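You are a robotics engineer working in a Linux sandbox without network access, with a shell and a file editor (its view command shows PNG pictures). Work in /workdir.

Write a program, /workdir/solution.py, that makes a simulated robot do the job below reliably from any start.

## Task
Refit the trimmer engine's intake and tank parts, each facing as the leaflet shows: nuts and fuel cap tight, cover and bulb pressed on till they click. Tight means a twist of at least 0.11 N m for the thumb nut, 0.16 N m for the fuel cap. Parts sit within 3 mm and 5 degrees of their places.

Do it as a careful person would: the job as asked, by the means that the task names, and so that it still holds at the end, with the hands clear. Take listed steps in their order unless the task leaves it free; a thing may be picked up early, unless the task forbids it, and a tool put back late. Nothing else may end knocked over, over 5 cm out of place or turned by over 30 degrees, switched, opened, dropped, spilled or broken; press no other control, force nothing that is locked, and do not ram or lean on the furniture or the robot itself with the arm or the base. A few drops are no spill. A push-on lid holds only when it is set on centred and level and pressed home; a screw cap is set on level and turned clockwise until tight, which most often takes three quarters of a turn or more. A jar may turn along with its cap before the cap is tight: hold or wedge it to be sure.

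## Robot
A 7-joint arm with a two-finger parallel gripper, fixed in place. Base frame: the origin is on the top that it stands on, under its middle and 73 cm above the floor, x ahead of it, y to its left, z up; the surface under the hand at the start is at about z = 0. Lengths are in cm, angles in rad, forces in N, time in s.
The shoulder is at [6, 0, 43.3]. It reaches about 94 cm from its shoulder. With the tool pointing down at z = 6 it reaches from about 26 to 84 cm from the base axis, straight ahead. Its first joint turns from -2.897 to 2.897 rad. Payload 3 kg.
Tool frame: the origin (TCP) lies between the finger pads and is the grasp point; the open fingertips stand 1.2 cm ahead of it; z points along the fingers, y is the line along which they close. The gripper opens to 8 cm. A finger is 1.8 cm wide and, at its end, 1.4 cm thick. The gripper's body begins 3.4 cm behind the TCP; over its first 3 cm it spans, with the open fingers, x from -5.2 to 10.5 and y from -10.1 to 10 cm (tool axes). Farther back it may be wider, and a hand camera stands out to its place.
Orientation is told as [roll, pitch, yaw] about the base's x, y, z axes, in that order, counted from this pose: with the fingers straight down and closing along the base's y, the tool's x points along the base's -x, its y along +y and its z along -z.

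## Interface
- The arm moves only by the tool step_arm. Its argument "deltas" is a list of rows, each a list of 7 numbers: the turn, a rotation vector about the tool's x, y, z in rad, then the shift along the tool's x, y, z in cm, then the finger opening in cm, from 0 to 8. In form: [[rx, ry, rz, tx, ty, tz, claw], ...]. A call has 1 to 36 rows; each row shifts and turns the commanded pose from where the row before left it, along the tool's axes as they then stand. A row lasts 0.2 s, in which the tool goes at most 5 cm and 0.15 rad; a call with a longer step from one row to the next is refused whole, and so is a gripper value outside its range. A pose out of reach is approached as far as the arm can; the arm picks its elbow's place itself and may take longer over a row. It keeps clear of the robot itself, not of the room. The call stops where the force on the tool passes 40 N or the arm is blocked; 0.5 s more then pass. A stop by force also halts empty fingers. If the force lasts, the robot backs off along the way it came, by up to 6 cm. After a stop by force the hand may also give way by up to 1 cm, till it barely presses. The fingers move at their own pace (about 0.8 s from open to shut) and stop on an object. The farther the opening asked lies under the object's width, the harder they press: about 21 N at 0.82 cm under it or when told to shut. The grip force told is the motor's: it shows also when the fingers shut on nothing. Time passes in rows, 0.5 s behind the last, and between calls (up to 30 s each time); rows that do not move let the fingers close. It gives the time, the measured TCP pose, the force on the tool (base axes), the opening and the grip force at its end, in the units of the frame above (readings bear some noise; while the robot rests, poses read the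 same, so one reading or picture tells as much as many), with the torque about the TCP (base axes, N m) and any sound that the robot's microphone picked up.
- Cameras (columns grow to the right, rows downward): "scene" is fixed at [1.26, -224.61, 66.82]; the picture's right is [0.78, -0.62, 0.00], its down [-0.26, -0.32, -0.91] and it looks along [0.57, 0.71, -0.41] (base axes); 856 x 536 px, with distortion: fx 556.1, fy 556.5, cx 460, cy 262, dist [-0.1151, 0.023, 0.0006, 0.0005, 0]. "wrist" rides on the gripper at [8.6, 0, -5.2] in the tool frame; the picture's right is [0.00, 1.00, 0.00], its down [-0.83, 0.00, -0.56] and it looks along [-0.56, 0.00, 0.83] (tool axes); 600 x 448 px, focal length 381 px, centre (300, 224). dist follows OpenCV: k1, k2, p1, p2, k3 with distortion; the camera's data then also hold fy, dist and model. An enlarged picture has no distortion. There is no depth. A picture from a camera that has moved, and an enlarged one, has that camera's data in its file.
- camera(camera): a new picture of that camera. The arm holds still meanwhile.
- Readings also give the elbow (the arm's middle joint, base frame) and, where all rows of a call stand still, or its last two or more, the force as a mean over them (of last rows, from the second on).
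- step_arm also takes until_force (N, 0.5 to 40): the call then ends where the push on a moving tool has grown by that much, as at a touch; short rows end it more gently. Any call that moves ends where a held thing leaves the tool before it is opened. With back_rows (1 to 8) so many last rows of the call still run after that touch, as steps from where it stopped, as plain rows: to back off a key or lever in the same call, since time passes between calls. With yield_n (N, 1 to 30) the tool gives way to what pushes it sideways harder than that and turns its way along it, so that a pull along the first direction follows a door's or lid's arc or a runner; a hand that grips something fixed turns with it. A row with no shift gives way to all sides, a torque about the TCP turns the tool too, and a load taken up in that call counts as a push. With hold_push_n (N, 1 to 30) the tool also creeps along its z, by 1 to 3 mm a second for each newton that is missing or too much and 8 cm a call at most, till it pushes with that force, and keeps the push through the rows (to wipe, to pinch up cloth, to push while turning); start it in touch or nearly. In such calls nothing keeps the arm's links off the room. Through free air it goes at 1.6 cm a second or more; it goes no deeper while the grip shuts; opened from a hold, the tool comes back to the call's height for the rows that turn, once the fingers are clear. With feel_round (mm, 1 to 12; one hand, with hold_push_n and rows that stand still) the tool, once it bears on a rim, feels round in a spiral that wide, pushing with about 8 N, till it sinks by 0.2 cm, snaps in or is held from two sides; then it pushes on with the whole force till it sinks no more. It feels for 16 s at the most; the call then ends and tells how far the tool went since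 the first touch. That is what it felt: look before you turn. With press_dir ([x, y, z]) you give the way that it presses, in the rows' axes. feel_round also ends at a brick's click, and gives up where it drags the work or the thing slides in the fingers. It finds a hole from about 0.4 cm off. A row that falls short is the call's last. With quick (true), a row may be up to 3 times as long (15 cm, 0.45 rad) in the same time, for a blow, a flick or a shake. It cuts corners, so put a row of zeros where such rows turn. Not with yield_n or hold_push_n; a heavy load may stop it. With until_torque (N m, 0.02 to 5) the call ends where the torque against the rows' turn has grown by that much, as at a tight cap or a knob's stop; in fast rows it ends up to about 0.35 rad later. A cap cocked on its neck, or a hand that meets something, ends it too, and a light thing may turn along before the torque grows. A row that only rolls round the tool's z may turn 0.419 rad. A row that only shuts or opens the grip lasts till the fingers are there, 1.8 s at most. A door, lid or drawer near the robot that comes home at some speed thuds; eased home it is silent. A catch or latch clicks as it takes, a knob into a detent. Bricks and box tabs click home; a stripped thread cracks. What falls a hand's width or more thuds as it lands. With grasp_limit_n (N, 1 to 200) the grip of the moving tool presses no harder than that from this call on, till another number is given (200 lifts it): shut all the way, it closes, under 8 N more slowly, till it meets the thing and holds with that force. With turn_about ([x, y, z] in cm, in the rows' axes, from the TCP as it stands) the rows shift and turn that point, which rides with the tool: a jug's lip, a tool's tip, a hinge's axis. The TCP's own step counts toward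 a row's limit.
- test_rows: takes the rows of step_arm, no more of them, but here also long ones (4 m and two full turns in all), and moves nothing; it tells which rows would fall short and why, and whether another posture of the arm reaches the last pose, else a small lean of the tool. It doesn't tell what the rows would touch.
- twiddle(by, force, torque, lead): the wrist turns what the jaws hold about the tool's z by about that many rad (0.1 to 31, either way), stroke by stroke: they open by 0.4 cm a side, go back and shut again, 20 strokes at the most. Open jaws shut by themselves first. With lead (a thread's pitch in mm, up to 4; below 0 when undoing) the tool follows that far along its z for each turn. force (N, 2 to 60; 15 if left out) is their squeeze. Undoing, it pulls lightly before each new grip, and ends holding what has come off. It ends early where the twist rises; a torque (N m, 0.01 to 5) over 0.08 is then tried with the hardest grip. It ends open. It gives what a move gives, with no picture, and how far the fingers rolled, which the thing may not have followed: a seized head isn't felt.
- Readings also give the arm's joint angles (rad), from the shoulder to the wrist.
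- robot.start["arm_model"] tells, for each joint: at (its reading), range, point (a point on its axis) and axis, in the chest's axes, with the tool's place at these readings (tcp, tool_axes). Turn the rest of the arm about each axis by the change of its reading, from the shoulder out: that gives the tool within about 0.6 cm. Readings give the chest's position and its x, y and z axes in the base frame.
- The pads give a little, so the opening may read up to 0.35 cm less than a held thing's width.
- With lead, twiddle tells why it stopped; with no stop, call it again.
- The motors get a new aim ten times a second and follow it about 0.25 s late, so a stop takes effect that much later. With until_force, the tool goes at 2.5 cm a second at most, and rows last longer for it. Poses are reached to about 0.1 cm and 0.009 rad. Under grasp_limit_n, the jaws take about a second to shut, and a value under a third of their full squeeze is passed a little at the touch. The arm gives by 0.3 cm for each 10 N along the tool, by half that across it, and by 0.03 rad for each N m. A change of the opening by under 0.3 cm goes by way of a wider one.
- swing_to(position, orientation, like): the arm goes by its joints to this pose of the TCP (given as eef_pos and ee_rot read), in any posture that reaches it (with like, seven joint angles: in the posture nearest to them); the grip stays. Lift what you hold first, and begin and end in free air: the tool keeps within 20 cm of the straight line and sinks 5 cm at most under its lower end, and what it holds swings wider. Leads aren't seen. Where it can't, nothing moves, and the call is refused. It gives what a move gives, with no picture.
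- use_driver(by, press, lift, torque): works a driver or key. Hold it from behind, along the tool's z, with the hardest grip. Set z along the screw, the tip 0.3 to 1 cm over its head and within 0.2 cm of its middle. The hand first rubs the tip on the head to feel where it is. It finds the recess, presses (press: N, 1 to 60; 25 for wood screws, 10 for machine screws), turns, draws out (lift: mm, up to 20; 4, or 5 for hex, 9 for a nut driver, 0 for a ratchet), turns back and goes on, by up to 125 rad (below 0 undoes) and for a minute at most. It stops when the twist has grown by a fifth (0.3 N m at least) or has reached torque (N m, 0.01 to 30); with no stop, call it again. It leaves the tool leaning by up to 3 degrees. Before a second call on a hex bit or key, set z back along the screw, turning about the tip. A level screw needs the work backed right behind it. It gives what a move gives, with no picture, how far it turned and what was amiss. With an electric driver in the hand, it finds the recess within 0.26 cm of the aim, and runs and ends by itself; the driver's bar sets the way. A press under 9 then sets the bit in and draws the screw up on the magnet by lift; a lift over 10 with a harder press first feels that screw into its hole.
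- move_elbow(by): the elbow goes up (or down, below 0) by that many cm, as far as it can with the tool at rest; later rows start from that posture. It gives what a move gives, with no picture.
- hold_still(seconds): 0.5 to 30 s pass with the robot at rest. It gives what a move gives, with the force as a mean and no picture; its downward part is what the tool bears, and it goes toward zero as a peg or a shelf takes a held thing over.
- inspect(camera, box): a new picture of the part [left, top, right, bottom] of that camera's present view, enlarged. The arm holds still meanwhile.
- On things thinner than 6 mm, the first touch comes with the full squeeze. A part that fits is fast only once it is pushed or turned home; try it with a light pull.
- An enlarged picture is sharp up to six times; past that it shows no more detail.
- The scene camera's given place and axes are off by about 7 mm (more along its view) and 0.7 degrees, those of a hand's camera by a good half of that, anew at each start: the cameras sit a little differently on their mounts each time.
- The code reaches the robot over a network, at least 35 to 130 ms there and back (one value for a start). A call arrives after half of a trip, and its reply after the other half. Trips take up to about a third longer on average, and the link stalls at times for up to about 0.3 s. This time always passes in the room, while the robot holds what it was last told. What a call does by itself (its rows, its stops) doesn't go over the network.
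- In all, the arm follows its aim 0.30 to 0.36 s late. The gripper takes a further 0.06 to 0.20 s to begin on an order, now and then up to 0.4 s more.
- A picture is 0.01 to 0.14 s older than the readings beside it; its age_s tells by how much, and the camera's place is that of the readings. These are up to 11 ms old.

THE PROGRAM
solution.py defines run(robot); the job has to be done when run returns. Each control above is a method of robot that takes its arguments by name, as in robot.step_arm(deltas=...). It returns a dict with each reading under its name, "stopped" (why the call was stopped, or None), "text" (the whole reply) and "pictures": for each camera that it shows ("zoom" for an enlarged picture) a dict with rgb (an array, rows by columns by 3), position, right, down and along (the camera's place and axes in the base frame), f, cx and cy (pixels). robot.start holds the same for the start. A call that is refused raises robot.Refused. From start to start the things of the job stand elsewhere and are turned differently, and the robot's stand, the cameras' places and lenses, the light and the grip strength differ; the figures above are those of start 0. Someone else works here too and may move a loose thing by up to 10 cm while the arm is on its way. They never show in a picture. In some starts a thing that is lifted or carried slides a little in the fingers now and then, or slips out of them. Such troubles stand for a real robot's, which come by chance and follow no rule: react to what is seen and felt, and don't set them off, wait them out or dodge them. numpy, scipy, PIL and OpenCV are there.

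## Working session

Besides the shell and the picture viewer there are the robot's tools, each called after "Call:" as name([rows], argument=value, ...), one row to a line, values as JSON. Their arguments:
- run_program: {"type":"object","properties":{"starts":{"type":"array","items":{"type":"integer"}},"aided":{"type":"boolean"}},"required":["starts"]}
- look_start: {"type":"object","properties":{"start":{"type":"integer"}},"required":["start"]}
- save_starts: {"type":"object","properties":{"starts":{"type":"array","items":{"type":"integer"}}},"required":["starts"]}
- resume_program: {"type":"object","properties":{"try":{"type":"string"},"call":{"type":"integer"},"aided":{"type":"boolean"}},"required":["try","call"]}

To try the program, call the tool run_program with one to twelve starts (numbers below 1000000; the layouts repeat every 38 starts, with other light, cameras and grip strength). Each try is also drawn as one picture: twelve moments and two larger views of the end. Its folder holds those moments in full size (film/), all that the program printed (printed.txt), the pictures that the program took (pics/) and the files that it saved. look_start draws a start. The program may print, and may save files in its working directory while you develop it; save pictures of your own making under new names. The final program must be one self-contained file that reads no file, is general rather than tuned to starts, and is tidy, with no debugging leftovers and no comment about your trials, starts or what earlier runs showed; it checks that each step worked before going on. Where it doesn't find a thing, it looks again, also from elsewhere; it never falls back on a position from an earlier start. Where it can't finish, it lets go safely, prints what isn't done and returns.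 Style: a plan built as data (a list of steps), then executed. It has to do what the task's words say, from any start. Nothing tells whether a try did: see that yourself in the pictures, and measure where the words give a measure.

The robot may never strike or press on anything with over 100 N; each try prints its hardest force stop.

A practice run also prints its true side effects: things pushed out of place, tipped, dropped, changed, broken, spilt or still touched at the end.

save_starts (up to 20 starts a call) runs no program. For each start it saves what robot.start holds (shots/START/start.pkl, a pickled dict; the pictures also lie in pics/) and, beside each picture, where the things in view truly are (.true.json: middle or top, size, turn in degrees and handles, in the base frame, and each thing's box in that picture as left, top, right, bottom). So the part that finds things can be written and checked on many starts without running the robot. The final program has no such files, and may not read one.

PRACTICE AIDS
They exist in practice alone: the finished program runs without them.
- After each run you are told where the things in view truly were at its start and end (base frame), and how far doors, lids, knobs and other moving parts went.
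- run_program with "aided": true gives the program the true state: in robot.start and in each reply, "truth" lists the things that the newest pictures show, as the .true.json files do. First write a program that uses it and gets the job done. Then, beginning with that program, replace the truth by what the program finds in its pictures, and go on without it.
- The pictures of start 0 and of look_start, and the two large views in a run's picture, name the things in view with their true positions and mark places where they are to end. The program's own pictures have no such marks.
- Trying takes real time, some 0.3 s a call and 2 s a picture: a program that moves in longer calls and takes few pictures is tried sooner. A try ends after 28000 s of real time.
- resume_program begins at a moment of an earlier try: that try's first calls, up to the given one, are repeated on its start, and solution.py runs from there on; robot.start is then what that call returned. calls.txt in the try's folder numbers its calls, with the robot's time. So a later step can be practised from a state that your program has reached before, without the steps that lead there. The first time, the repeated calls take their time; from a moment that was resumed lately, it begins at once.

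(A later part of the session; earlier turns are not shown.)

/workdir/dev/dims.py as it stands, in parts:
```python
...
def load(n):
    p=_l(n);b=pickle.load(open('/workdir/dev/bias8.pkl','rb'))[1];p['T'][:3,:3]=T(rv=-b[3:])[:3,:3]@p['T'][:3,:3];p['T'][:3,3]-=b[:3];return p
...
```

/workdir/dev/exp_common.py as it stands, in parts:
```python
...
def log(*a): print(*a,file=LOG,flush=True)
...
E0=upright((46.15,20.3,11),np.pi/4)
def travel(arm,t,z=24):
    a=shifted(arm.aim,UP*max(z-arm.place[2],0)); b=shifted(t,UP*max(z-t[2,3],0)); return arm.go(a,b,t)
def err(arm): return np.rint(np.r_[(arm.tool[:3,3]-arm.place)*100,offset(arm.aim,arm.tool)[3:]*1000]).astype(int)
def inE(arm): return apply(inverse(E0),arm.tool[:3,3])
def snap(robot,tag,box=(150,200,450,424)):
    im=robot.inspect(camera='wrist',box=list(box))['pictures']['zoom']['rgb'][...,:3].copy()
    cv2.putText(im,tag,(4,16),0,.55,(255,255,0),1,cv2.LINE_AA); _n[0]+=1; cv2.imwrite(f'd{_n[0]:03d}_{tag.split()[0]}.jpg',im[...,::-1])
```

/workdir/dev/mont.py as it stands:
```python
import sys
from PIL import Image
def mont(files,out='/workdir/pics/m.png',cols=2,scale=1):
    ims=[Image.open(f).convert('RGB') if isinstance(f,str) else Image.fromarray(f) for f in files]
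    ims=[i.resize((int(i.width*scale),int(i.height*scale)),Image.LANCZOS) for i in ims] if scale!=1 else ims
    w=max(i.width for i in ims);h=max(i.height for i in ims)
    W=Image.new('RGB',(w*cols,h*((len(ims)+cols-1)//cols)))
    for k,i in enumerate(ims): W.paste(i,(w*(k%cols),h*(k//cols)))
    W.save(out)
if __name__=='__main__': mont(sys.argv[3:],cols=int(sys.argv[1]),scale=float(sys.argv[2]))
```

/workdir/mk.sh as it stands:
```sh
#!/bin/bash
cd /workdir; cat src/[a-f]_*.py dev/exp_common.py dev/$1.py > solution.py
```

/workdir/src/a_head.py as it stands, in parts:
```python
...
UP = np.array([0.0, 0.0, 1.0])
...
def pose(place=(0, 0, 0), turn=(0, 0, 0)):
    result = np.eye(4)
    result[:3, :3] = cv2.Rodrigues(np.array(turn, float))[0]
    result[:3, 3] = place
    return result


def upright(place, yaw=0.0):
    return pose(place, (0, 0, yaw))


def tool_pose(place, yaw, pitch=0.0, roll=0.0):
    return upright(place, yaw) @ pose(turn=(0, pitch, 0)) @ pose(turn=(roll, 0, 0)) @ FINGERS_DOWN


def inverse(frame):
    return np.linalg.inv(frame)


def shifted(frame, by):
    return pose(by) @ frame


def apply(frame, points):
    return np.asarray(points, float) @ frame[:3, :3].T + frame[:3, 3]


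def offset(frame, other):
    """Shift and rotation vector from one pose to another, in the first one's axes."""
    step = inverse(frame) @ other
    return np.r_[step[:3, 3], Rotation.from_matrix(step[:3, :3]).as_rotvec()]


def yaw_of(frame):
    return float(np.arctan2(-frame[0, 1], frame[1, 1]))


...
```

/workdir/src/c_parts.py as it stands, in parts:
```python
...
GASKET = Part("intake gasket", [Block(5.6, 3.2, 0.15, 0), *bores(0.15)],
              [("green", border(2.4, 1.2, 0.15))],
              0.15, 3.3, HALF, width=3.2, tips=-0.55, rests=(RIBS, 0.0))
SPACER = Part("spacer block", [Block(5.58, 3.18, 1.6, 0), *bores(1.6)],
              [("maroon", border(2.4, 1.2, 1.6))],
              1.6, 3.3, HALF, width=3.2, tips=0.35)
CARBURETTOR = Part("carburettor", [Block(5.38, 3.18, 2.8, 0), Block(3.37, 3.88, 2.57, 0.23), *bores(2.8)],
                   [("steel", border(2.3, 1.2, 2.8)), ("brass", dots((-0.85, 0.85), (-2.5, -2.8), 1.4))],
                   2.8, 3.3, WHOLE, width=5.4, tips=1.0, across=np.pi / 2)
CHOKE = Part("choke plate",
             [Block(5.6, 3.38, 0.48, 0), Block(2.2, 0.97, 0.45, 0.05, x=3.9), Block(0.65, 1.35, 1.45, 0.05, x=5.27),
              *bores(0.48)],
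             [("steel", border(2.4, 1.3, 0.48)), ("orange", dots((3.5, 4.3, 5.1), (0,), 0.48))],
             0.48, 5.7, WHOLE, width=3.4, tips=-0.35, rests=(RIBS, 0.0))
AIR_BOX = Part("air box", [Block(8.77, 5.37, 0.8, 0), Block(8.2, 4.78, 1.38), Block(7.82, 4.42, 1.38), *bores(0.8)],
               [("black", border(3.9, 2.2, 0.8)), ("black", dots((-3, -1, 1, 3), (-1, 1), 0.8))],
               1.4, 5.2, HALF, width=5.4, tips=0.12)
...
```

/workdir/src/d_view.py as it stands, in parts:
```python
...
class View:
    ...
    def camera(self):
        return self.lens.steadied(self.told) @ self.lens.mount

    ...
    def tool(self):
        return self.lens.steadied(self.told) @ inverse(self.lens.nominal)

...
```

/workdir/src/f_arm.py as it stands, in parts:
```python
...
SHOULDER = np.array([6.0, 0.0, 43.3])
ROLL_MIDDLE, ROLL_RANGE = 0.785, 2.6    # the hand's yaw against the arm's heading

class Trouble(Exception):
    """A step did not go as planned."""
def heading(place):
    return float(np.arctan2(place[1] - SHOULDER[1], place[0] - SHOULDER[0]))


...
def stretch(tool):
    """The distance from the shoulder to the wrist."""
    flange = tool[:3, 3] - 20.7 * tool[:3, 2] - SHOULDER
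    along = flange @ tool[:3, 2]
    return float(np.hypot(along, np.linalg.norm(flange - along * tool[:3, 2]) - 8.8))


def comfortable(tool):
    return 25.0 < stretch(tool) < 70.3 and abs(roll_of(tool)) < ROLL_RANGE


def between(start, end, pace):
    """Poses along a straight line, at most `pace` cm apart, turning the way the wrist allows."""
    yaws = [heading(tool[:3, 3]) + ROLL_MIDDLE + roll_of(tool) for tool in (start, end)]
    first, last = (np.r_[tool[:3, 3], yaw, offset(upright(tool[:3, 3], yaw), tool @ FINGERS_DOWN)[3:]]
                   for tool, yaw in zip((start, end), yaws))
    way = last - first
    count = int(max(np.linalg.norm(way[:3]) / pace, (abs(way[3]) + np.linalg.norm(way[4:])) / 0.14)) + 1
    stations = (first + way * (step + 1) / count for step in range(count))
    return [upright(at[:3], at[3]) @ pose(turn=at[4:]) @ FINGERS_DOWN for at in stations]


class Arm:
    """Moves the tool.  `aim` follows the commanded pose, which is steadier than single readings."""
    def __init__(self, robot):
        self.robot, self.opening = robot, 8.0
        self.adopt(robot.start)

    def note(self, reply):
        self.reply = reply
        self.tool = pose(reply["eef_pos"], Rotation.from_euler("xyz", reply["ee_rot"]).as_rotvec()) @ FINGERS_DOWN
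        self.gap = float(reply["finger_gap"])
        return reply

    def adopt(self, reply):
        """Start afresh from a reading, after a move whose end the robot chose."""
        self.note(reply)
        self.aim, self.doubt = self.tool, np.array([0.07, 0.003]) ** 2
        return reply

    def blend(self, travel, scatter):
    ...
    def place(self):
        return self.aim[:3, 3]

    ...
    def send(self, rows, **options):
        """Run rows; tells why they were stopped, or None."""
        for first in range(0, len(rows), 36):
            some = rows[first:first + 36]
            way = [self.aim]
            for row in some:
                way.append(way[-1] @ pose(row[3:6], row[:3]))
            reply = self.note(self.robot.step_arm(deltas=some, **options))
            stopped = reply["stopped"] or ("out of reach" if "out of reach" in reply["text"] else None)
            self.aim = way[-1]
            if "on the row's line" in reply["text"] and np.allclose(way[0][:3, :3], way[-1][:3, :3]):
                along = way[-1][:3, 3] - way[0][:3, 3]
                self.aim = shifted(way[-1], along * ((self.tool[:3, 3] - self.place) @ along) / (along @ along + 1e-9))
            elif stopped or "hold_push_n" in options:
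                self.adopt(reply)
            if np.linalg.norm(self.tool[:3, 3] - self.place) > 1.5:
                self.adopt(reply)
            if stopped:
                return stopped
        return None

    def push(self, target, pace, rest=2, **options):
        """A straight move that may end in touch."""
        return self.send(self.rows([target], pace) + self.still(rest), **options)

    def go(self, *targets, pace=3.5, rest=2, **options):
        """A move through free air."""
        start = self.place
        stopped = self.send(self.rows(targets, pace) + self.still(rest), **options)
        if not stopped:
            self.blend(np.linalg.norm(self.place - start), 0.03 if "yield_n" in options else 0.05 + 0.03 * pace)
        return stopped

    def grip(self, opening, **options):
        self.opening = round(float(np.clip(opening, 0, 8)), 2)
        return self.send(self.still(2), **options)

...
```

View /workdir/pics/m.png

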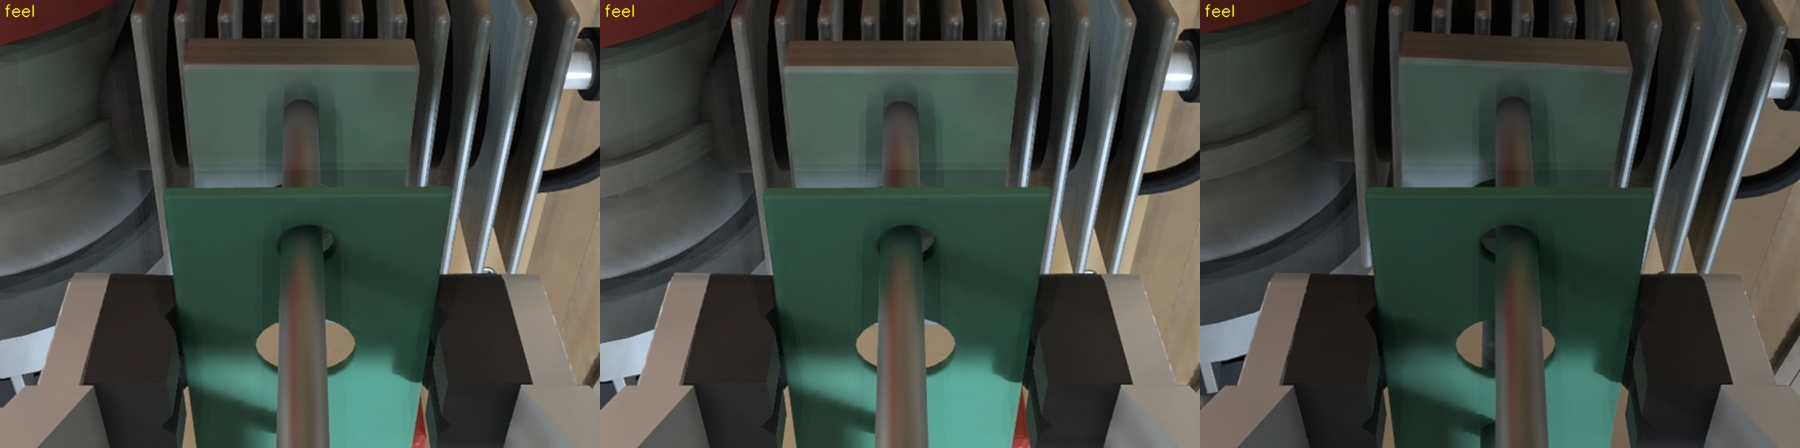

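```bash
cd /workdir && python3 - <<'EOF'
s=open('src/f_arm.py').read()
s=s.replace('''            reply = self.note(self.robot.step_arm(deltas=some, **options))''','''            reply = self.note(self.robot.step_arm(deltas=some, **options))''')
s=s.replace('''    def adopt(self, reply):
        """Start afresh from a reading, after a move whose end the robot chose."""
        self.note(reply)
        self.aim, self.doubt = self.tool, np.array([0.07, 0.003]) ** 2
        return reply
''','''    def adopt(self):
        """Start afresh from the last reading, after a move whose end the robot chose."""
        self.aim, self.doubt = self.tool, np.array([0.07, 0.003]) ** 2
''').replace('self.adopt(robot.start)','self.note(robot.start)\n        self.adopt()').replace('self.adopt(reply)','self.adopt()')
open('src/f_arm.py','w').write(s)
EOF
cat >> dev/exp_common.py <<'EOF'
HOPS=[(0,0),(0,0)]+[(.13*np.cos(a),.13*np.sin(a)) for a in np.arange(6)*np.pi/3]+[(.25*np.cos(a),.25*np.sin(a)) for a in np.arange(12)*np.pi/6]
def truth(robot,name):
    r=robot.camera(camera='wrist'); log('   TRUTH',[t for t in r.get('truth',[]) if name in str(t)])
def pick(arm,part,p,pitch=0,yaw=None,tips=None,z=24,**k):
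    F=upright(p,np.pi/4); tips=part.tips if tips is None else tips
    G=tool_pose(F[:3,3]+UP*(tips+1.2*np.cos(pitch)+0.9*abs(np.sin(pitch))),yaw_of(F)+part.across if yaw is None else yaw,pitch)
    G=shifted(G,-G[:3,2]*(.6,.6,0))
    arm.opening=part.width+1.6
    travel(arm,shifted(G,UP*4),z); arm.go(shifted(G,UP*2.5),pace=.5); arm.go(G,pace=.25,yield_n=8,until_force=6); arm.grip(0,**k)
    H=inverse(arm.tool)@F; H[1,3]=0; log(part.name,'H',H[:3,3]); arm.go(shifted(arm.aim,UP*3),pace=.7); return H
EOF
cat > dev/exp4.py <<'EOF'
def run(robot):
    arm=Arm(robot); z=0
    for part,p in ((GASKET,(38.01,-14.99,3)),(SPACER,(37.47,0.01,1.2)),(CARBURETTOR,(28.96,-7.78,1.2)),(CHOKE,(43.19,-9.84,3)),(AIR_BOX,(25.45,4.25,1.2))):
        H=pick(arm,part,p,.3 if part is AIR_BOX else 0,tips=.7 if part is SPACER else None); snap(robot,'held',(100,150,500,448))
        at=lambda x,y,h:E0@pose((x,y,h))@inverse(H)
        travel(arm,at(0,0,8.5)); arm.go(at(0,0,7.5),pace=.2)
        for x,y in HOPS:
            arm.go(at(x,y,7.1),pace=.15,yield_n=8)
            st=arm.push(at(x,y,6.3),.06,until_force=6,yield_n=15)
            log('TRY',x,y,bool(st),apply(inverse(E0),(arm.tool@H)[:3,3]),arm.reply['force'])
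            if not st: break
        else: return
        low=max(z-.3,3.2-H[2,3])
        st=arm.push(shifted(arm.aim,-UP*(6.3-low)),.12,until_force=6,yield_n=3)
        log('DOWN',st,apply(inverse(E0),(arm.tool@H)[:3,3]),err(arm),z); snap(robot,'down',(100,150,500,448))
        arm.grip(part.width+1.2); arm.go(shifted(arm.aim,UP*(21-arm.place[2])),pace=1); log(err(arm)); snap(robot,'rel',(150,60,450,284)); truth(robot,part.name)
        z+=part.height
EOF
./mk.sh exp4
```

```text
(no output)
```

Call:
run_program(starts=[8], aided=true)

```text
start 8: the program ran to its end; ended at 232 s after 88 calls; force stops 0; side effects: none; picture: runs/011_start8/film.png
truly, at the start (base frame, cm): intake gasket middle [38.0, -15.0, 3.1], turned 45.0 degrees; spacer block middle [37.5, 0.0, 2.0], turned 45.0 degrees; carburettor middle [29.2, -7.9, 2.6], turned 45.0 degrees; choke plate middle [44.2, -8.8, 3.8], turned 45.0 degrees; air box middle [25.5, 4.2, 1.9], turned 45.0 degrees; air filter middle [68.9, 30.8, 2.2], turned 45.0 degrees; fuel strainer middle [83.4, 30.4, 2.5], turned 45.0 degrees; thumb nut middle [73.2, 20.2, 2.1], turned 45.0 degrees; thumb nut middle [77.4, 24.4, 2.1], turned 45.0 degrees; filter cover middle [61.5, 38.9, 2.6], turned 45.0 degrees; fuel cap middle [77.8, 38.2, 2.7], turned 45.0 degrees; primer bulb middle [71.1, 44.9, 2.6], turned 45.0 degrees; trimmer engine middle [50.4, 16.8, 9.5], turned 45.0 degrees; brown work board middle [50.9, 15.6, 1.5], turned 45.0 degrees; leaflet middle [32.0, 40.4, 13.3], turned 39.0 degrees
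truly, at the end (base frame, cm): spacer block middle [46.2, 20.2, 11.9], turned 45.0 degrees; carburettor middle [46.3, 20.1, 14.1], turned 45.0 degrees; choke plate middle [47.2, 21.4, 16.3], turned 45.0 degrees; air box middle [25.5, 4.2, 1.9], turned 45.0 degrees; air filter middle [68.9, 30.8, 2.2], turned 45.0 degrees; fuel strainer middle [83.4, 30.4, 2.5], turned 45.0 degrees; thumb nut middle [73.2, 20.2, 2.1], turned 45.0 degrees; filter cover middle [61.5, 38.9, 2.6], turned 45.0 degrees; fuel cap middle [77.8, 38.2, 2.7], turned 45.0 degrees; primer bulb middle [71.1, 44.9, 2.6], turned 45.0 degrees; trimmer engine middle [50.4, 16.8, 9.5], turned 45.0 degrees; brown work board middle [50.9, 15.6, 1.5], turned 45.0 degrees; leaflet middle [32.0, 40.4, 13.3], turned 39.0 degrees
```

```bash
cd /workdir && R=$(ls -d runs/* | tail -1); grep -v '^    \.' $R/log.txt | cut -c1-330; grep -i -E 'sound|heard|click|thud' $R/log.txt | cut -c1-300;  python3 dev/mont.py 5 .6 $R/d*.jpg
```

```text
intake gasket H [-0.022  0.     0.63 ]
TRY 0 0 False [-0.057 -0.005  6.32 ] [-0.3, 0.2, 0.2]
DOWN None [-0.007  0.017  2.54 ] [-2  1 -3  0  0  0] 0
[ 4 -3 -9  0  0  0]
   TRUTH [{'name': 'intake gasket', 'centre': [46.1, 20.3, 11.1], 'size': [5.6, 3.2, 0.2], 'yaw': 45.0, 'tilt': 0, 'foot_top_z': [11.0, 11.2]}]
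spacer block H [0.007 0.    1.76 ]
TRY 0 0 False [-0.035 -0.05   6.31 ] [0.5, -0.2, 0.2]
DOWN None [-0.049 -0.064  1.45 ] [ 1 -8  1  0  0  0] 0.15
[-11   0  -6   0   0   0]
   TRUTH [{'name': 'spacer block', 'centre': [46.2, 20.2, 12.0], 'size': [5.6, 3.2, 1.6], 'yaw': 45.0, 'tilt': 0, 'foot_top_z': [11.2, 12.8]}]
carburettor H [0.031 0.    2.2  ]
TRY 0 0 False [ 0.045 -0.023  6.36 ] [0.1, 0.1, -0.7]
DOWN stopped in row 7: the force on the tool changed by as much as was asked; the commanded pose now lies on the row's line, as far along as the tool got [ 0.029 -0.026  1.74 ] [ 4  0  0 -1 -4 -2] 1.75
[ 4  7 -8 -1 -3 -1]
   TRUTH [{'name': 'carburettor', 'centre': [46.3, 20.1, 14.1], 'size': [5.4, 5.7, 2.8], 'yaw': 45.0, 'tilt': 0, 'foot_top_z': [12.7, 15.5]}]
choke plate H [0.075 0.    0.84 ]
TRY 0 0 False [0.015 0.065 6.29 ] [0.6, 0.1, 0.4]
DOWN stopped in row 18: the force on the tool changed by as much as was asked; the commanded pose now lies on the row's line, as far along as the tool got [0.058 0.036 4.73 ] [ 1  7  0  2 -1 -1] 4.55
[-3  0  0  1 -1 -1]
   TRUTH [{'name': 'choke plate', 'centre': [47.2, 21.4, 16.3], 'size': [8.4, 3.4, 1.5], 'yaw': 45.0, 'tilt': 0, 'foot_top_z': [15.5, 17.0]}]
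air box H [-0.975  0.    22.135]
TRY 0 0 False [-0.054  0.084  6.354] [0.1, 0.7, 0.0]
DOWN None [-0.026  0.07   4.744] [ 2  0  0 -4  2  0] 5.029999999999999
[-6  4  9 -3  2  0]
   TRUTH [{'name': 'air box', 'centre': [25.5, 4.2, 1.9], 'size': [8.8, 5.4, 1.4], 'yaw': 45.0, 'tilt': 0, 'foot_top_z': [1.2, 2.6]}]
```

View /workdir/pics/m.png

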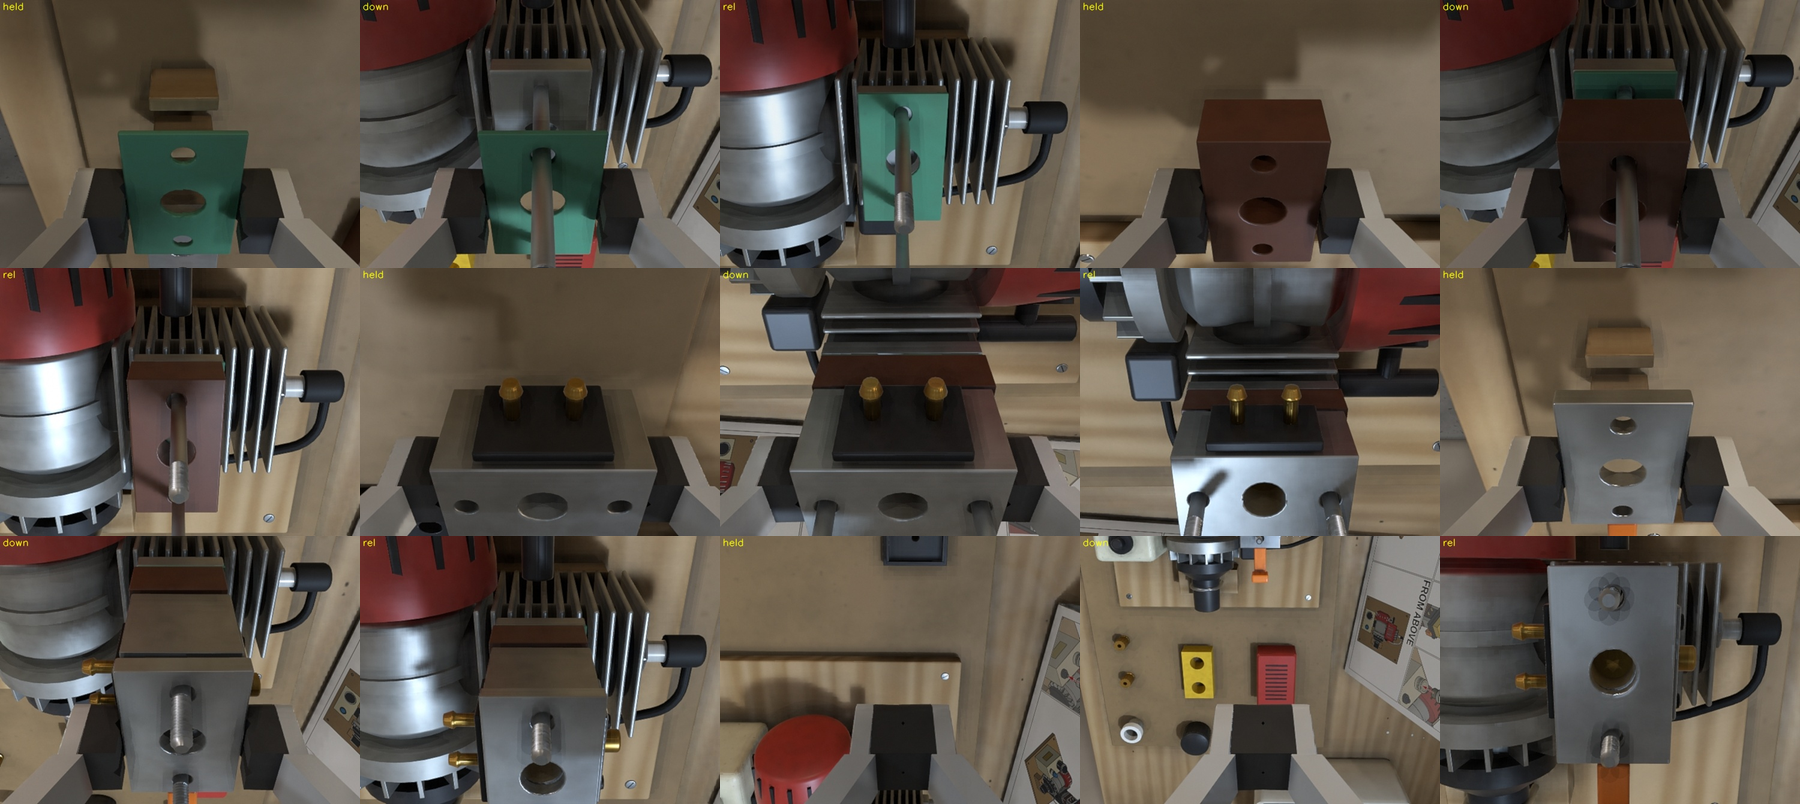

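```bash
cd /workdir && R=$(ls -d runs/* | tail -1); grep -B7 -A3 'air box H' $R/log.txt | cut -c1-420; grep -n . $R/calls.txt | sed -n 64,78p | cut -c1-150; cat shots/6/pics/*scene*.true.json | python3 -c "
import json,sys
d=json.load(sys.stdin)
for t in (d if isinstance(d,list) else d.get('things',d)): print(t)" | grep -i -E 'leaflet|board|engine'
```

```text
    . 198.7 [46.18, 20.36, 21.0] [0.001, 0.002, 0.785] F [-0.12, -0.07, 0.46] T [-0.02, -0.03, 0.01] g 4.57 0.0 q3 1.74 
[-3  0  0  1 -1 -1]
   TRUTH [{'name': 'choke plate', 'centre': [47.2, 21.4, 16.3], 'size': [8.4, 3.4, 1.5], 'yaw': 45.0, 'tilt': 0, 'foot_top_z': [15.5, 17.0]}]
    . 203.3 [29.11, 7.2, 24.03] [-0.003, 0.243, 0.787] F [-0.5, 0.0, 0.1] T [-0.01, 0.0, 0.02] g 6.94 0.1 q3 1.494 ["out of reach, approached as far as the arm can: row 9 (row 9: the arm would meet the robot's body; short by 3.1 cm and 0.035 rad)", 'the upper arm leant on something, up to 83 N', 'hardest press of base, trunk or arm so far: 80 N', 'stops so far: 1', 'stopped in row 10: the arm was blocked (upper arm o
    . 204.2 [29.16, 7.17, 24.02] [-0.005, 0.244, 0.789] F [0.4, 0.8, 0.5] T [0.01, 0.01, -0.05] g 6.94 0.1 q3 1.496 ['the upper arm leant on something, up to 44 N', 'hardest press of base, trunk or arm so far: 80 N', 'stops so far: 2', 'stopped in row 2: the arm was blocked (upper arm on something outside); the commanded pose is now the measured one']
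    . 206.7 [29.15, 6.82, 22.9] [-0.012, 0.246, 0.783] F [0.4, -0.2, -0.2] T [-0.01, 0.03, 0.0] g 6.94 0.0 q3 1.541 ['the upper arm leant on something, up to 46 N', 'hardest press of base, trunk or arm so far: 80 N', 'stops so far: 3', 'stopped in row 7: the arm was blocked (upper arm on something outside); the commanded pose is now the measured one']
    . 208.6 [29.19, 6.8, 22.92] [-0.014, 0.246, 0.785] F [-0.01, 0.16, -0.14] T [0.01, 0.0, -0.01] g 0.0 17.9 q3 1.543 ['the upper arm leant on something, up to 39 N', 'hardest press of base, trunk or arm so far: 80 N', 'stops so far: 3']
air box H [-0.975  0.    22.135]
    . 210.6 [29.27, 6.74, 23.11] [-0.016, 0.246, 0.78] F [1.3, -0.6, -0.6] T [-0.02, -0.01, 0.01] g 0.0 18.2 q3 1.534 ['the upper arm leant on something, up to 46 N', 'hardest press of base, trunk or arm so far: 80 N', 'stops so far: 4', 'stopped in row 3: the arm was blocked (upper arm on something outside); the commanded pose is now the measured one']
    . 214.1 [48.82, 23.79, 41.14] [-0.016, 0.244, 0.791] F [0.03, 0.71, 0.39] T [-0.01, 0.02, -0.02] g 0.0 18.2 q3 1.312 ['hardest press of base, trunk or arm so far: 80 N', 'stops so far: 4']
    . 216.3 [48.92, 23.86, 40.17] [-0.016, 0.244, 0.791] F [0.24, 0.23, 0.3] T [0.01, -0.01, 0.0] g 0.0 18.0 q3 1.33 ['hardest press of base, trunk or arm so far: 80 N', 'stops so far: 4']
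64:64 185.5 s step_arm
65:65 187.2 s step_arm
66:66 191.2 s step_arm
67:67 195.1 s step_arm
68:68 195.2 s inspect
69:69 196.6 s step_arm
70:70 198.7 s step_arm
71:71 198.8 s inspect
72:72 198.8 s camera
73:73 203.3 s step_arm
74:74 204.2 s step_arm
75:75 206.7 s step_arm
76:76 208.6 s step_arm
77:77 210.6 s step_arm
78:78 210.8 s inspect
{'name': 'leaflet', 'centre': [26.1, 30.8, 13.3], 'size': [42.0, 19.3, 26.5], 'yaw': 50.0, 'tilt': 0, 'foot_top_z': [0.0, 26.5], 'box': [101, 113, 178, 229]}
{'name': 'trimmer engine', 'centre': [50.4, 16.8, 9.5], 'size': [26.0, 26.5, 16.6], 'yaw': 45.0, 'tilt': 0, 'foot_top_z': [1.2, 17.8], 'box': [167, 143, 246, 201]}
```

```bash
cd /workdir && python3 - <<'EOF'
import pickle,numpy as np
np.set_printoptions(suppress=True,precision=3)
s=pickle.load(open('shots/8/start.pkl','rb'))
print(s.keys()); 
m=s['arm_model']
print(m)
exec(open('src/a_head.py').read()+open('src/f_arm.py').read())
for z in (2.7,8,12,16,20,24,30):
    print(z,[round(stretch(tool_pose((25.45,4.25,z),np.pi/4,p)),1) for p in (0,.1,.2,.3,.4)], [round(stretch(tool_pose((28.96,-7.78,z),np.pi/4,p)),1) for p in (0,.1,.2,.3,.4)])
EOF
```

```text
dict_keys(['stopped', 'text', 'time', 'eef_pos', 'ee_rot', 'force', 'ft_torque', 'finger_gap', 'gripper_force', 'joint angles', 'elbow', 'chest position', 'chest axes', 'pictures', 'arm_model'])
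{'at': [0.19111, -0.18186, 0.04189, 2.60613, 0.01152, 0.71716, 0.22358], 'range': [[-2.86234, 2.86234], [-1.72788, 1.72788], [-2.86234, 2.86234], [0.10472, 3.03687], [-2.86234, 2.86234], [-0.57596, 3.12414], [-3.64774, 2.07694]], 'point': [[6.0, 0.0, 0.0], [6.0, 0.0, 0.0], [0.39, -1.09, 31.08], [8.28, 0.79, 32.57], [38.93, 7.86, 9.06], [38.93, 7.86, 9.06], [47.51, 9.82, -1.64]], 'axis': [[0.0, 0.0, 1.0], [-0.19, 0.9818, 0.0], [-0.1776, -0.0344, 0.9835], [-0.2303, 0.9731, -0.0076], [0.6409, 0.1458, -0.7537], [-0.2218, 0.9751, 0.0], [0.0, 0.0, -1.0]], 'slides': [False, False, False, False, False, False, False], 'tcp': [47.51, 9.82, -11.64], 'tool_axes': [[-1.0, -0.0001, 0.0], [-0.0001, 1.0, 0.0], [0.0, 0.0, -1.0]]}
2.7 [22.8, 23.2, 23.9, 24.9, 26.3] [25.2, 25.5, 26.1, 26.8, 27.8]
8 [18.3, 19.0, 20.0, 21.3, 22.9] [21.3, 21.7, 22.5, 23.4, 24.5]
12 [15.4, 16.3, 17.6, 19.1, 20.9] [18.7, 19.4, 20.2, 21.3, 22.5]
16 [12.9, 14.2, 15.8, 17.6, 19.5] [16.8, 17.6, 18.6, 19.8, 21.1]
20 [11.4, 13.1, 14.9, 16.8, 18.9] [15.7, 16.6, 17.7, 19.0, 20.3]
24 [11.2, 13.1, 15.0, 17.0, 19.1] [15.5, 16.5, 17.7, 19.0, 20.3]
30 [13.3, 15.2, 17.1, 19.0, 20.8] [17.1, 18.2, 19.3, 20.5, 21.7]
```

```bash
cd /workdir && R=$(ls -d runs/* | tail -1); sed -E 's/ F \[[^]]*\] T \[[^]]*\]//' $R/log.txt | grep '^    \.' | cut -c1-130 | head -62 | awk 'NR%1==0' | sed -n '10,50p'; ls $R/film; python3 dev/mont.py 2 1 $(ls $R/film/* | sed -n '10,11p')
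```

```text
    . 26.4 [46.1, 20.24, 17.95] [0.004, 0.001, 0.782] g 3.15 32.4 q3 -0.045 
    . 33.9 [46.12, 20.29, 14.17] [0.004, 0.001, 0.782] g 3.15 32.1 q3 -0.03 
    . 35.4 [46.12, 20.29, 14.17] [0.004, 0.001, 0.782] g 4.43 0.0 q3 -0.03 
    . 38.0 [46.18, 20.25, 20.91] [0.004, 0.001, 0.782] g 4.43 0.0 q3 -0.044 
    . 41.8 [37.55, 0.23, 6.98] [0.004, 0.0, 0.787] g 4.83 0.1 q3 0.199 
    . 43.6 [37.54, -0.05, 5.52] [0.004, 0.0, 0.787] g 4.83 0.1 q3 0.206 
    . 46.7 [37.53, -0.04, 2.96] [0.004, 0.0, 0.787] g 4.83 0.0 q3 0.208 
    . 48.3 [37.53, -0.04, 2.96] [0.004, 0.0, 0.787] g 3.16 31.7 q3 0.208 
    . 50.4 [37.61, 0.04, 6.02] [0.004, 0.0, 0.787] g 3.16 31.9 q3 0.197 
    . 54.4 [46.51, 20.23, 21.52] [0.004, 0.0, 0.787] g 3.16 32.2 q3 -0.155 
    . 56.8 [46.14, 20.16, 20.33] [0.004, 0.0, 0.787] g 3.16 31.6 q3 -0.148 
    . 58.5 [46.15, 20.22, 19.87] [0.004, 0.0, 0.787] g 3.16 31.3 q3 -0.145 
    . 62.5 [46.17, 20.24, 19.07] [0.004, 0.0, 0.787] g 3.16 32.3 q3 -0.138 
    . 70.4 [46.17, 20.21, 14.76] [0.004, 0.0, 0.787] g 3.16 32.0 q3 -0.096 
    . 72.5 [46.17, 20.22, 14.21] [0.004, 0.0, 0.787] g 3.16 32.2 q3 -0.091 
    . 74.0 [46.17, 20.22, 14.21] [0.004, 0.0, 0.787] g 4.33 0.0 q3 -0.091 
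    . 76.5 [46.04, 20.3, 20.93] [0.004, 0.0, 0.787] g 4.33 0.0 q3 -0.136 
    . 82.0 [31.38, -4.47, 24.02] [0.002, -0.004, 2.164] g 6.95 0.1 q3 1.543 ['out of reach, approached as far as the arm can: row 
    . 83.6 [31.4, -4.77, 22.61] [0.004, -0.007, 2.183] g 6.95 0.0 q3 1.553 ['out of reach, approached as far as the arm can: row 4
    . 91.5 [30.21, -6.2, 13.86] [0.0, -0.005, 2.262] g 6.95 0.1 q3 1.943 
    . 99.5 [29.14, -7.56, 5.09] [-0.003, 0.002, 2.332] g 6.95 0.0 q3 2.276 
    . 102.0 [28.94, -7.82, 3.37] [-0.003, 0.002, 2.349] g 6.95 0.0 q3 2.328 
    . 104.1 [28.89, -7.79, 3.4] [0.002, 0.005, 2.349] g 5.37 32.1 q3 2.33 
    . 106.2 [28.71, -7.82, 6.37] [0.003, 0.005, 2.349] g 5.37 31.7 q3 2.248 
    . 108.2 [28.84, -7.92, 16.53] [0.001, -0.002, 2.347] g 5.37 32.0 q3 1.702 ['out of reach, approached as far as the arm can: ro
    . 116.2 [32.65, -1.69, 17.5] [0.0, -0.002, 2.349] g 5.37 32.1 q3 1.663 
    . 124.1 [36.36, 4.45, 18.35] [0.0, -0.002, 2.347] g 5.37 32.4 q3 1.672 
    . 132.0 [40.16, 10.54, 19.21] [0.0, -0.002, 2.347] g 5.37 32.6 q3 1.712 
    . 140.0 [43.81, 16.64, 20.22] [0.005, 0.01, 2.347] g 5.37 31.7 q3 1.759 
    . 145.7 [46.15, 20.58, 20.78] [0.005, 0.01, 2.347] g 5.37 32.0 q3 1.794 
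    . 147.7 [46.14, 20.33, 20.27] [-0.003, 0.005, 2.356] g 5.37 32.2 q3 1.812 
    . 151.4 [46.18, 20.35, 19.56] [0.005, 0.003, 2.351] g 5.37 32.1 q3 1.836 
    . 159.3 [46.12, 20.32, 15.29] [0.005, 0.003, 2.351] g 5.37 32.1 q3 1.979 
    . 161.1 [46.17, 20.33, 14.94] [0.003, 0.001, 2.351] g 5.37 32.6 q3 1.991 ["stopped in row 7: the force on the tool changed by 
    . 162.5 [46.18, 20.33, 14.94] [0.003, 0.001, 2.351] g 6.59 0.0 q3 1.991 
    . 165.1 [46.17, 20.41, 20.91] [0.003, 0.001, 2.351] g 6.59 0.1 q3 1.796 
    . 169.9 [43.12, -9.62, 7.82] [0.005, -0.002, 0.784] g 4.99 0.2 q3 2.136 
    . 171.9 [43.11, -9.74, 6.4] [0.005, -0.002, 0.784] g 4.99 0.1 q3 2.171 
    . 175.2 [43.18, -9.75, 3.84] [0.005, -0.002, 0.784] g 4.99 0.1 q3 2.231 
    . 176.8 [43.19, -9.73, 3.84] [0.003, 0.003, 0.784] g 3.36 32.4 q3 2.232 
    . 178.9 [43.18, -9.74, 6.92] [0.003, 0.003, 0.784] g 3.36 32.3 q3 2.155 
00_0s.png
01_20s.png
02_34s.png
03_54s.png
04_70s.png
05_92s.png
06_106s.png
07_132s.png
08_148s.png
09_179s.png
10_203s.png
11_232s.png
```

View /workdir/pics/m.png

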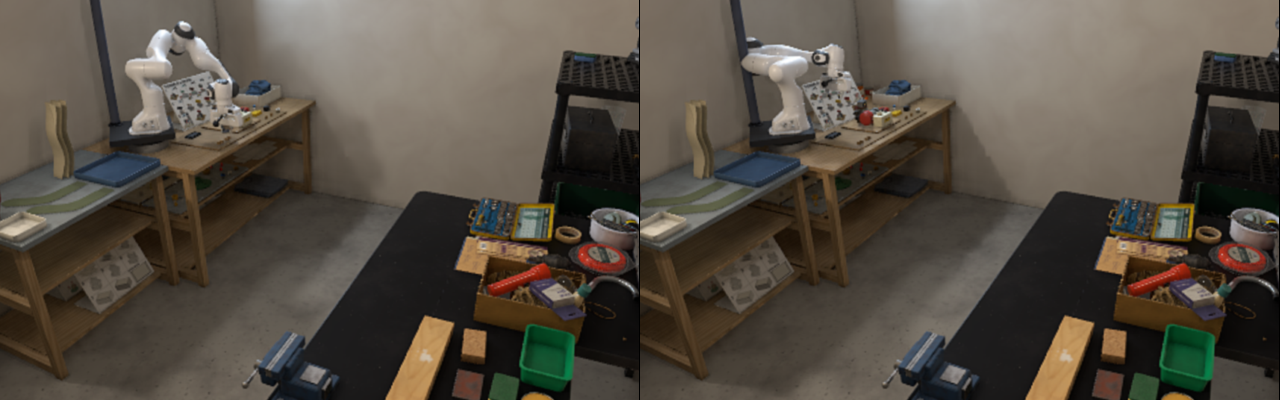

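```bash
cd /workdir && python3 - <<'EOF'
s=open('src/f_arm.py').read()
s=s.replace('''def between(start, end, pace):''','''def eased(tool):
    """The pose, moved out from the base as far as it takes to keep the elbow from folding up."""
    angle = heading(tool[:3, 3])
    while stretch(tool) < np.interp(tool[2, 3], (6, 16), (FOLDED, FOLDED + 2.5)):
        tool = shifted(tool, (0.2 * np.cos(angle), 0.2 * np.sin(angle), 0))
    return tool


def route(start, end, height):
    """Poses that lead up to a height, across and down again."""
    corners = [start, *(shifted(tool, UP * max(height - tool[2, 3], 0)) for tool in (start, end)), end]
    return [eased(tool) for here, there in zip(corners, corners[1:]) for tool in between(here, there, 3.0)]


def between(start, end, pace):''').replace('''ROLL_MIDDLE, ROLL_RANGE''','''FOLDED, STRETCHED = 22.5, 70.3          # least and greatest distance from the shoulder to the wrist
ROLL_MIDDLE, ROLL_RANGE''',1).replace('25.0 < stretch(tool) < 70.3','FOLDED < stretch(tool) < STRETCHED')
open('src/f_arm.py','w').write(s)
c=open('dev/exp_common.py').read()
a=c.index('def travel'); b=c.index('def err')
c=c[:a]+'''def travel(arm,t,z=24):
    st=arm.go(*route(arm.aim,t,z))
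    if st: raise Trouble(st)
'''+c[b:]
open('dev/exp_common.py','w').write(c)
EOF
cat > dev/exp5.py <<'EOF'
def run(robot):
    arm=Arm(robot)
    travel(arm,tool_pose((37,2,12),np.pi/4,.2),32)
    def test(t):
        s=offset(arm.aim,t); r=robot.test_rows(deltas=[[*map(float,s[3:]),*map(float,s[:3]),7.]])['text']; return r[:170]
    for p in (0,.1,.2,.3,.4,.5):
        for z in (2.7,5):
            t=tool_pose((25.45,4.25,z),np.pi/4,p); log(p,z,round(stretch(t),1),test(t))
    for hd in (-.6,0,.6):
      for dy in (0,.6,1.2,1.6,2.4):
        for p in (0,.3,.6):
            for r in np.arange(27,10,-1):
                t=tool_pose((6+r*np.cos(hd),r*np.sin(hd),3),hd+dy,p); x=test(t)
                if 'every row' not in x: break
            log('limit',hd,dy,p,r,round(stretch(t),1),x[:110])
EOF
./mk.sh exp5
```

```text
(no output)
```

Call:
run_program(starts=[6], aided=true)

```text
start 6: the program ran to its end; ended at 32 s after 420 calls; force stops 0; side effects: none; picture: runs/012_start6/film.png
truly, at the start (base frame, cm): intake gasket middle [38.0, -15.0, 3.1], turned 45.0 degrees; spacer block middle [37.5, 0.0, 2.0], turned 45.0 degrees; carburettor middle [29.2, -8.0, 2.6], turned 45.0 degrees; choke plate middle [44.2, -8.8, 3.8], turned 45.0 degrees; air box middle [25.5, 4.2, 1.9], turned 45.0 degrees; air filter middle [68.9, 30.8, 2.2], turned 45.0 degrees; fuel strainer middle [83.4, 30.4, 2.5], turned 45.0 degrees; thumb nut middle [73.2, 20.2, 2.1], turned 45.0 degrees; thumb nut middle [77.4, 24.4, 2.1], turned 45.0 degrees; filter cover middle [61.5, 38.9, 2.6], turned 45.0 degrees; fuel cap middle [77.8, 38.2, 2.7], turned 45.0 degrees; primer bulb middle [71.1, 44.9, 2.6], turned 45.0 degrees; leaflet middle [26.1, 30.8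, 13.3], turned 50.0 degrees; trimmer engine middle [50.4, 16.8, 9.5], turned 45.0 degrees
truly, at the end (base frame, cm): intake gasket middle [38.0, -15.0, 3.1], turned 45.0 degrees; spacer block middle [37.5, 0.0, 2.0], turned 45.0 degrees; carburettor middle [29.2, -8.0, 2.6], turned 45.0 degrees; choke plate middle [44.2, -8.8, 3.8], turned 45.0 degrees; air box middle [25.5, 4.2, 1.9], turned 45.0 degrees; air filter middle [68.9, 30.8, 2.2], turned 45.0 degrees; fuel strainer middle [83.4, 30.4, 2.5], turned 45.0 degrees; filter cover middle [61.5, 38.9, 2.6], turned 45.0 degrees; fuel cap middle [77.8, 38.2, 2.7], turned 45.0 degrees; primer bulb middle [71.1, 44.9, 2.6], turned 45.0 degrees; trimmer engine middle [50.4, 16.8, 9.5], turned 45.0 degrees; brown work board middle [50.9, 15.6, 1.5], turned 45.0 degrees; leaflet middle [26.1, 30.8, 13.3], turned 50.0 degrees
```

```bash
cd /workdir && R=$(ls -d runs/* | tail -1); grep -v '^    \.' $R/log.txt | sed 's/nothing was moved. //; s/would fall short//' | cut -c1-150
```

```text
0 2.7 22.8 every row is in reach
0 5 20.8 every row is in reach
0.1 2.7 23.2 every row is in reach
0.1 5 21.3 every row is in reach
0.2 2.7 23.9 every row is in reach
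0.2 5 22.1 every row is in reach
0.3 2.7 24.9 every row is in reach
0.3 5 23.3 every row is in reach
0.4 2.7 26.3 every row is in reach
0.4 5 24.7 every row is in reach
0.5 2.7 27.9 every row is in reach
0.5 5 26.4 every row is in reach
limit -0.6 0 0 22 23.6 : row 1 (row 1: joint 6 at its end (1 is at the shoulder); short by 0.6 cm and 0.035 rad; no c
limit -0.6 0 0.3 17 23.2 : row 1 (row 1: the arm would meet the robot's body; short by 1.6 cm and 0.105 rad; no clear p
limit -0.6 0 0.6 14 25.9 : row 1 (row 1: the arm would meet the robot's body; short by 2.8 cm and 0.157 rad; no clear p
limit -0.6 0.6 0 23 24.2 : row 1 (row 1: the arm would meet the robot's body; short by 0.9 cm and 0.035 rad; no clear p
limit -0.6 0.6 0.3 15 21.7 : row 1 (row 1: the arm would meet the robot's body; short by 2.2 cm and 0.07 rad; no clear po
limit -0.6 0.6 0.6 14 25.2 : row 1 (row 1: the arm would meet the robot's body; short by 0.4 cm and 0.017 rad; another po
limit -0.6 1.2 0 18 21.7 : row 1 (row 1: the arm would meet the robot's body; short by 2.3 cm and 0.035 rad; no clear p
limit -0.6 1.2 0.3 17 21.9 : row 1 (row 1: the arm would meet the robot's body; short by 0.5 cm and 0.0 rad; no clear pos
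limit -0.6 1.2 0.6 15 23.8 : row 1 (row 1: the arm would meet the robot's body; short by 1.4 cm and 0.035 rad; no clear p
limit -0.6 1.6 0 21 23.1 : row 1 (row 1: the arm would meet the robot's body; short by 0.9 cm and 0.017 rad; no clear p
limit -0.6 1.6 0.3 20 22.9 : row 1 (row 1: the arm would meet the robot's body; short by 0.9 cm and 0.017 rad; no clear p
limit -0.6 1.6 0.6 19 24.2 : row 1 (row 1: the arm would meet the robot's body; short by 0.9 cm and 0.017 rad; no clear p
limit -0.6 2.4 0 22 23.6 : row 1 (row 1: the arm would meet the robot's body; short by 1.1 cm and 0.052 rad; no clear p
limit -0.6 2.4 0.3 23 24.0 : row 1 (row 1: the arm would meet the robot's body; short by 0.5 cm and 0.017 rad; no clear p
limit -0.6 2.4 0.6 24 24.4 : row 1 (row 1: the arm would meet the robot's body; short by 0.4 cm and 0.017 rad; no clear p
limit 0 0 0 19 22.1 : row 1 (row 1: the arm would meet the robot's body; short by 0.6 cm and 0.035 rad; no clear p
limit 0 0 0.3 17 23.2 : row 1 (row 1: the arm would meet the robot's body; short by 1.1 cm and 0.052 rad; no clear p
limit 0 0 0.6 14 25.9 : row 1 (row 1: the arm would meet the robot's body; short by 1.7 cm and 0.087 rad; no clear p
limit 0 0.6 0 18 21.7 : row 1 (row 1: the arm would meet the robot's body; short by 0.5 cm and 0.0 rad; no clear pos
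limit 0 0.6 0.3 15 21.7 : row 1 (row 1: the arm would meet the robot's body; short by 1.1 cm and 0.017 rad; no clear p
limit 0 0.6 0.6 14 25.2 : row 1 (row 1: the arm would meet the robot's body; short by 0.9 cm and 0.017 rad; no clear p
limit 0 1.2 0 18 21.7 : row 1 (row 1: the arm would meet the robot's body; short by 1.0 cm and 0.035 rad; no clear p
limit 0 1.2 0.3 18 22.5 : row 1 (row 1: the arm would meet the robot's body; short by 1.5 cm and 0.035 rad; no clear p
limit 0 1.2 0.6 17 24.9 : row 1 (row 1: the arm would meet the robot's body; short by 0.6 cm and 0.017 rad; no clear p
limit 0 1.6 0 19 22.1 : row 1 (row 1: the arm would meet the robot's body; short by 1.5 cm and 0.087 rad; no clear p
limit 0 1.6 0.3 19 22.4 : row 1 (row 1: the arm would meet the robot's body; short by 0.6 cm and 0.035 rad; no clear p
limit 0 1.6 0.6 18 23.7 : row 1 (row 1: the arm would meet the robot's body; short by 1.2 cm and 0.07 rad; no clear po
limit 0 2.4 0 16 20.9 : row 1 (row 1: the arm would meet the robot's body; short by 1.8 cm and 0.175 rad; no clear p
limit 0 2.4 0.3 17 21.7 : row 1 (row 1: the arm would meet the robot's body; short by 4.8 cm and 0.454 rad; no clear p
limit 0 2.4 0.6 20 22.5 : row 1 (row 1: the arm would meet the robot's body; short by 2.0 cm and 0.227 rad; no clear p
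limit 0.6 0 0 22 23.6 : row 1 (row 1: joint 6 at its end (1 is at the shoulder); short by 0.5 cm and 0.017 rad; no c
limit 0.6 0 0.3 17 23.2 : row 1 (row 1: the arm would meet the robot's body; short by 2.8 cm and 0.035 rad; no clear p
limit 0.6 0 0.6 15 26.7 : row 1 (row 1: the arm would meet the robot's body; short by 1.3 cm and 0.035 rad; no clear p
limit 0.6 0.6 0 22 23.6 : row 1 (row 1: joint 6 at its end (1 is at the shoulder); short by 0.7 cm and 0.017 rad; no c
limit 0.6 0.6 0.3 21 25.4 : row 1 (row 1: the arm would meet the robot's body; short by 1.0 cm and 0.017 rad; no clear p
limit 0.6 0.6 0.6 21 30.2 : row 1 (row 1: the arm would meet the robot's body; short by 0.4 cm and 0.017 rad; no clear p
limit 0.6 1.2 0 22 23.6 : row 1 (row 1: the arm would meet the robot's body; short by 1.0 cm and 0.052 rad; no clear p
limit 0.6 1.2 0.3 23 25.5 : row 1 (row 1: the arm would meet the robot's body; short by 0.4 cm and 0.017 rad; no clear p
limit 0.6 1.2 0.6 23 28.9 : row 1 (row 1: the arm would meet the robot's body; short by 1.3 cm and 0.07 rad; no clear po
limit 0.6 1.6 0 21 23.1 : row 1 (row 1: the arm would meet the robot's body; short by 1.0 cm and 0.07 rad; no clear po
limit 0.6 1.6 0.3 22 24.0 : row 1 (row 1: the arm would meet the robot's body; short by 1.3 cm and 0.087 rad; no clear p
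limit 0.6 1.6 0.6 24 27.2 : row 1 (row 1: the arm would meet the robot's body; short by 0.8 cm and 0.052 rad; no clear p
limit 0.6 2.4 0 16 20.9 : row 1 (row 1: the arm would meet the robot's body; short by 1.3 cm and 0.14 rad; no clear po
limit 0.6 2.4 0.3 19 22.3 : row 1 (row 1: the arm would meet the robot's body; short by 0.9 cm and 0.105 rad; no clear p
limit 0.6 2.4 0.6 22 23.4 : row 1 (row 1: the arm would meet the robot's body; short by 0.6 cm and 0.07 rad; no clear po
```

```bash
cd /workdir && python3 - <<'EOF'
c=open('dev/exp_common.py').read()
c=c.replace("travel(arm,shifted(G,UP*4),z); arm.go(shifted(G,UP*2.5),pace=.5);","up=part.height-tips+.6; travel(arm,shifted(G,UP*(up+1.5)),z); arm.go(shifted(G,UP*up),pace=.5);")
c=c.replace("arm.go(shifted(arm.aim,UP*3),pace=.7)","arm.go(shifted(arm.aim,UP*2),pace=.7)")
open('dev/exp_common.py','w').write(c)
EOF
./mk.sh exp4
```

```text
(no output)
```

Call:
run_program(starts=[6], aided=true)

```text
start 6: the program ran to its end; ended at 191 s after 82 calls; force stops 0; side effects: none; picture: runs/013_start6/film.png
truly, at the start (base frame, cm): intake gasket middle [38.0, -15.0, 3.1], turned 45.0 degrees; spacer block middle [37.5, 0.0, 2.0], turned 45.0 degrees; carburettor middle [29.2, -8.0, 2.6], turned 45.0 degrees; choke plate middle [44.2, -8.8, 3.8], turned 45.0 degrees; air box middle [25.5, 4.2, 1.9], turned 45.0 degrees; air filter middle [68.9, 30.8, 2.2], turned 45.0 degrees; fuel strainer middle [83.4, 30.4, 2.5], turned 45.0 degrees; thumb nut middle [73.2, 20.2, 2.1], turned 45.0 degrees; thumb nut middle [77.4, 24.4, 2.1], turned 45.0 degrees; filter cover middle [61.5, 38.9, 2.6], turned 45.0 degrees; fuel cap middle [77.8, 38.2, 2.7], turned 45.0 degrees; primer bulb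 middle [71.1, 44.9, 2.6], turned 45.0 degrees; leaflet middle [26.1, 30.8, 13.3], turned 50.0 degrees; trimmer engine middle [50.4, 16.8, 9.5], turned 45.0 degrees
truly, at the end (base frame, cm): spacer block middle [46.2, 20.4, 11.9], turned 45.0 degrees; carburettor middle [46.4, 20.2, 14.1], turned 45.0 degrees; choke plate middle [47.2, 21.3, 16.3], turned 45.0 degrees; air box middle [46.2, 20.3, 16.7], turned 45.0 degrees; air filter middle [68.9, 30.8, 2.2], turned 45.0 degrees; fuel strainer middle [83.4, 30.4, 2.5], turned 45.0 degrees; thumb nut middle [73.2, 20.2, 2.1], turned 45.0 degrees; filter cover middle [61.5, 38.9, 2.6], turned 45.0 degrees; fuel cap middle [77.8, 38.2, 2.7], turned 45.0 degrees; primer bulb middle [71.1, 44.9, 2.6], turned 45.0 degrees; trimmer engine middle [50.4, 16.8, 9.5], turned 45.0 degrees; brown work board middle [50.9, 15.6, 1.5], turned 45.0 degrees; leaflet middle [26.1, 30.8, 13.3], turned 50.0 degrees
```

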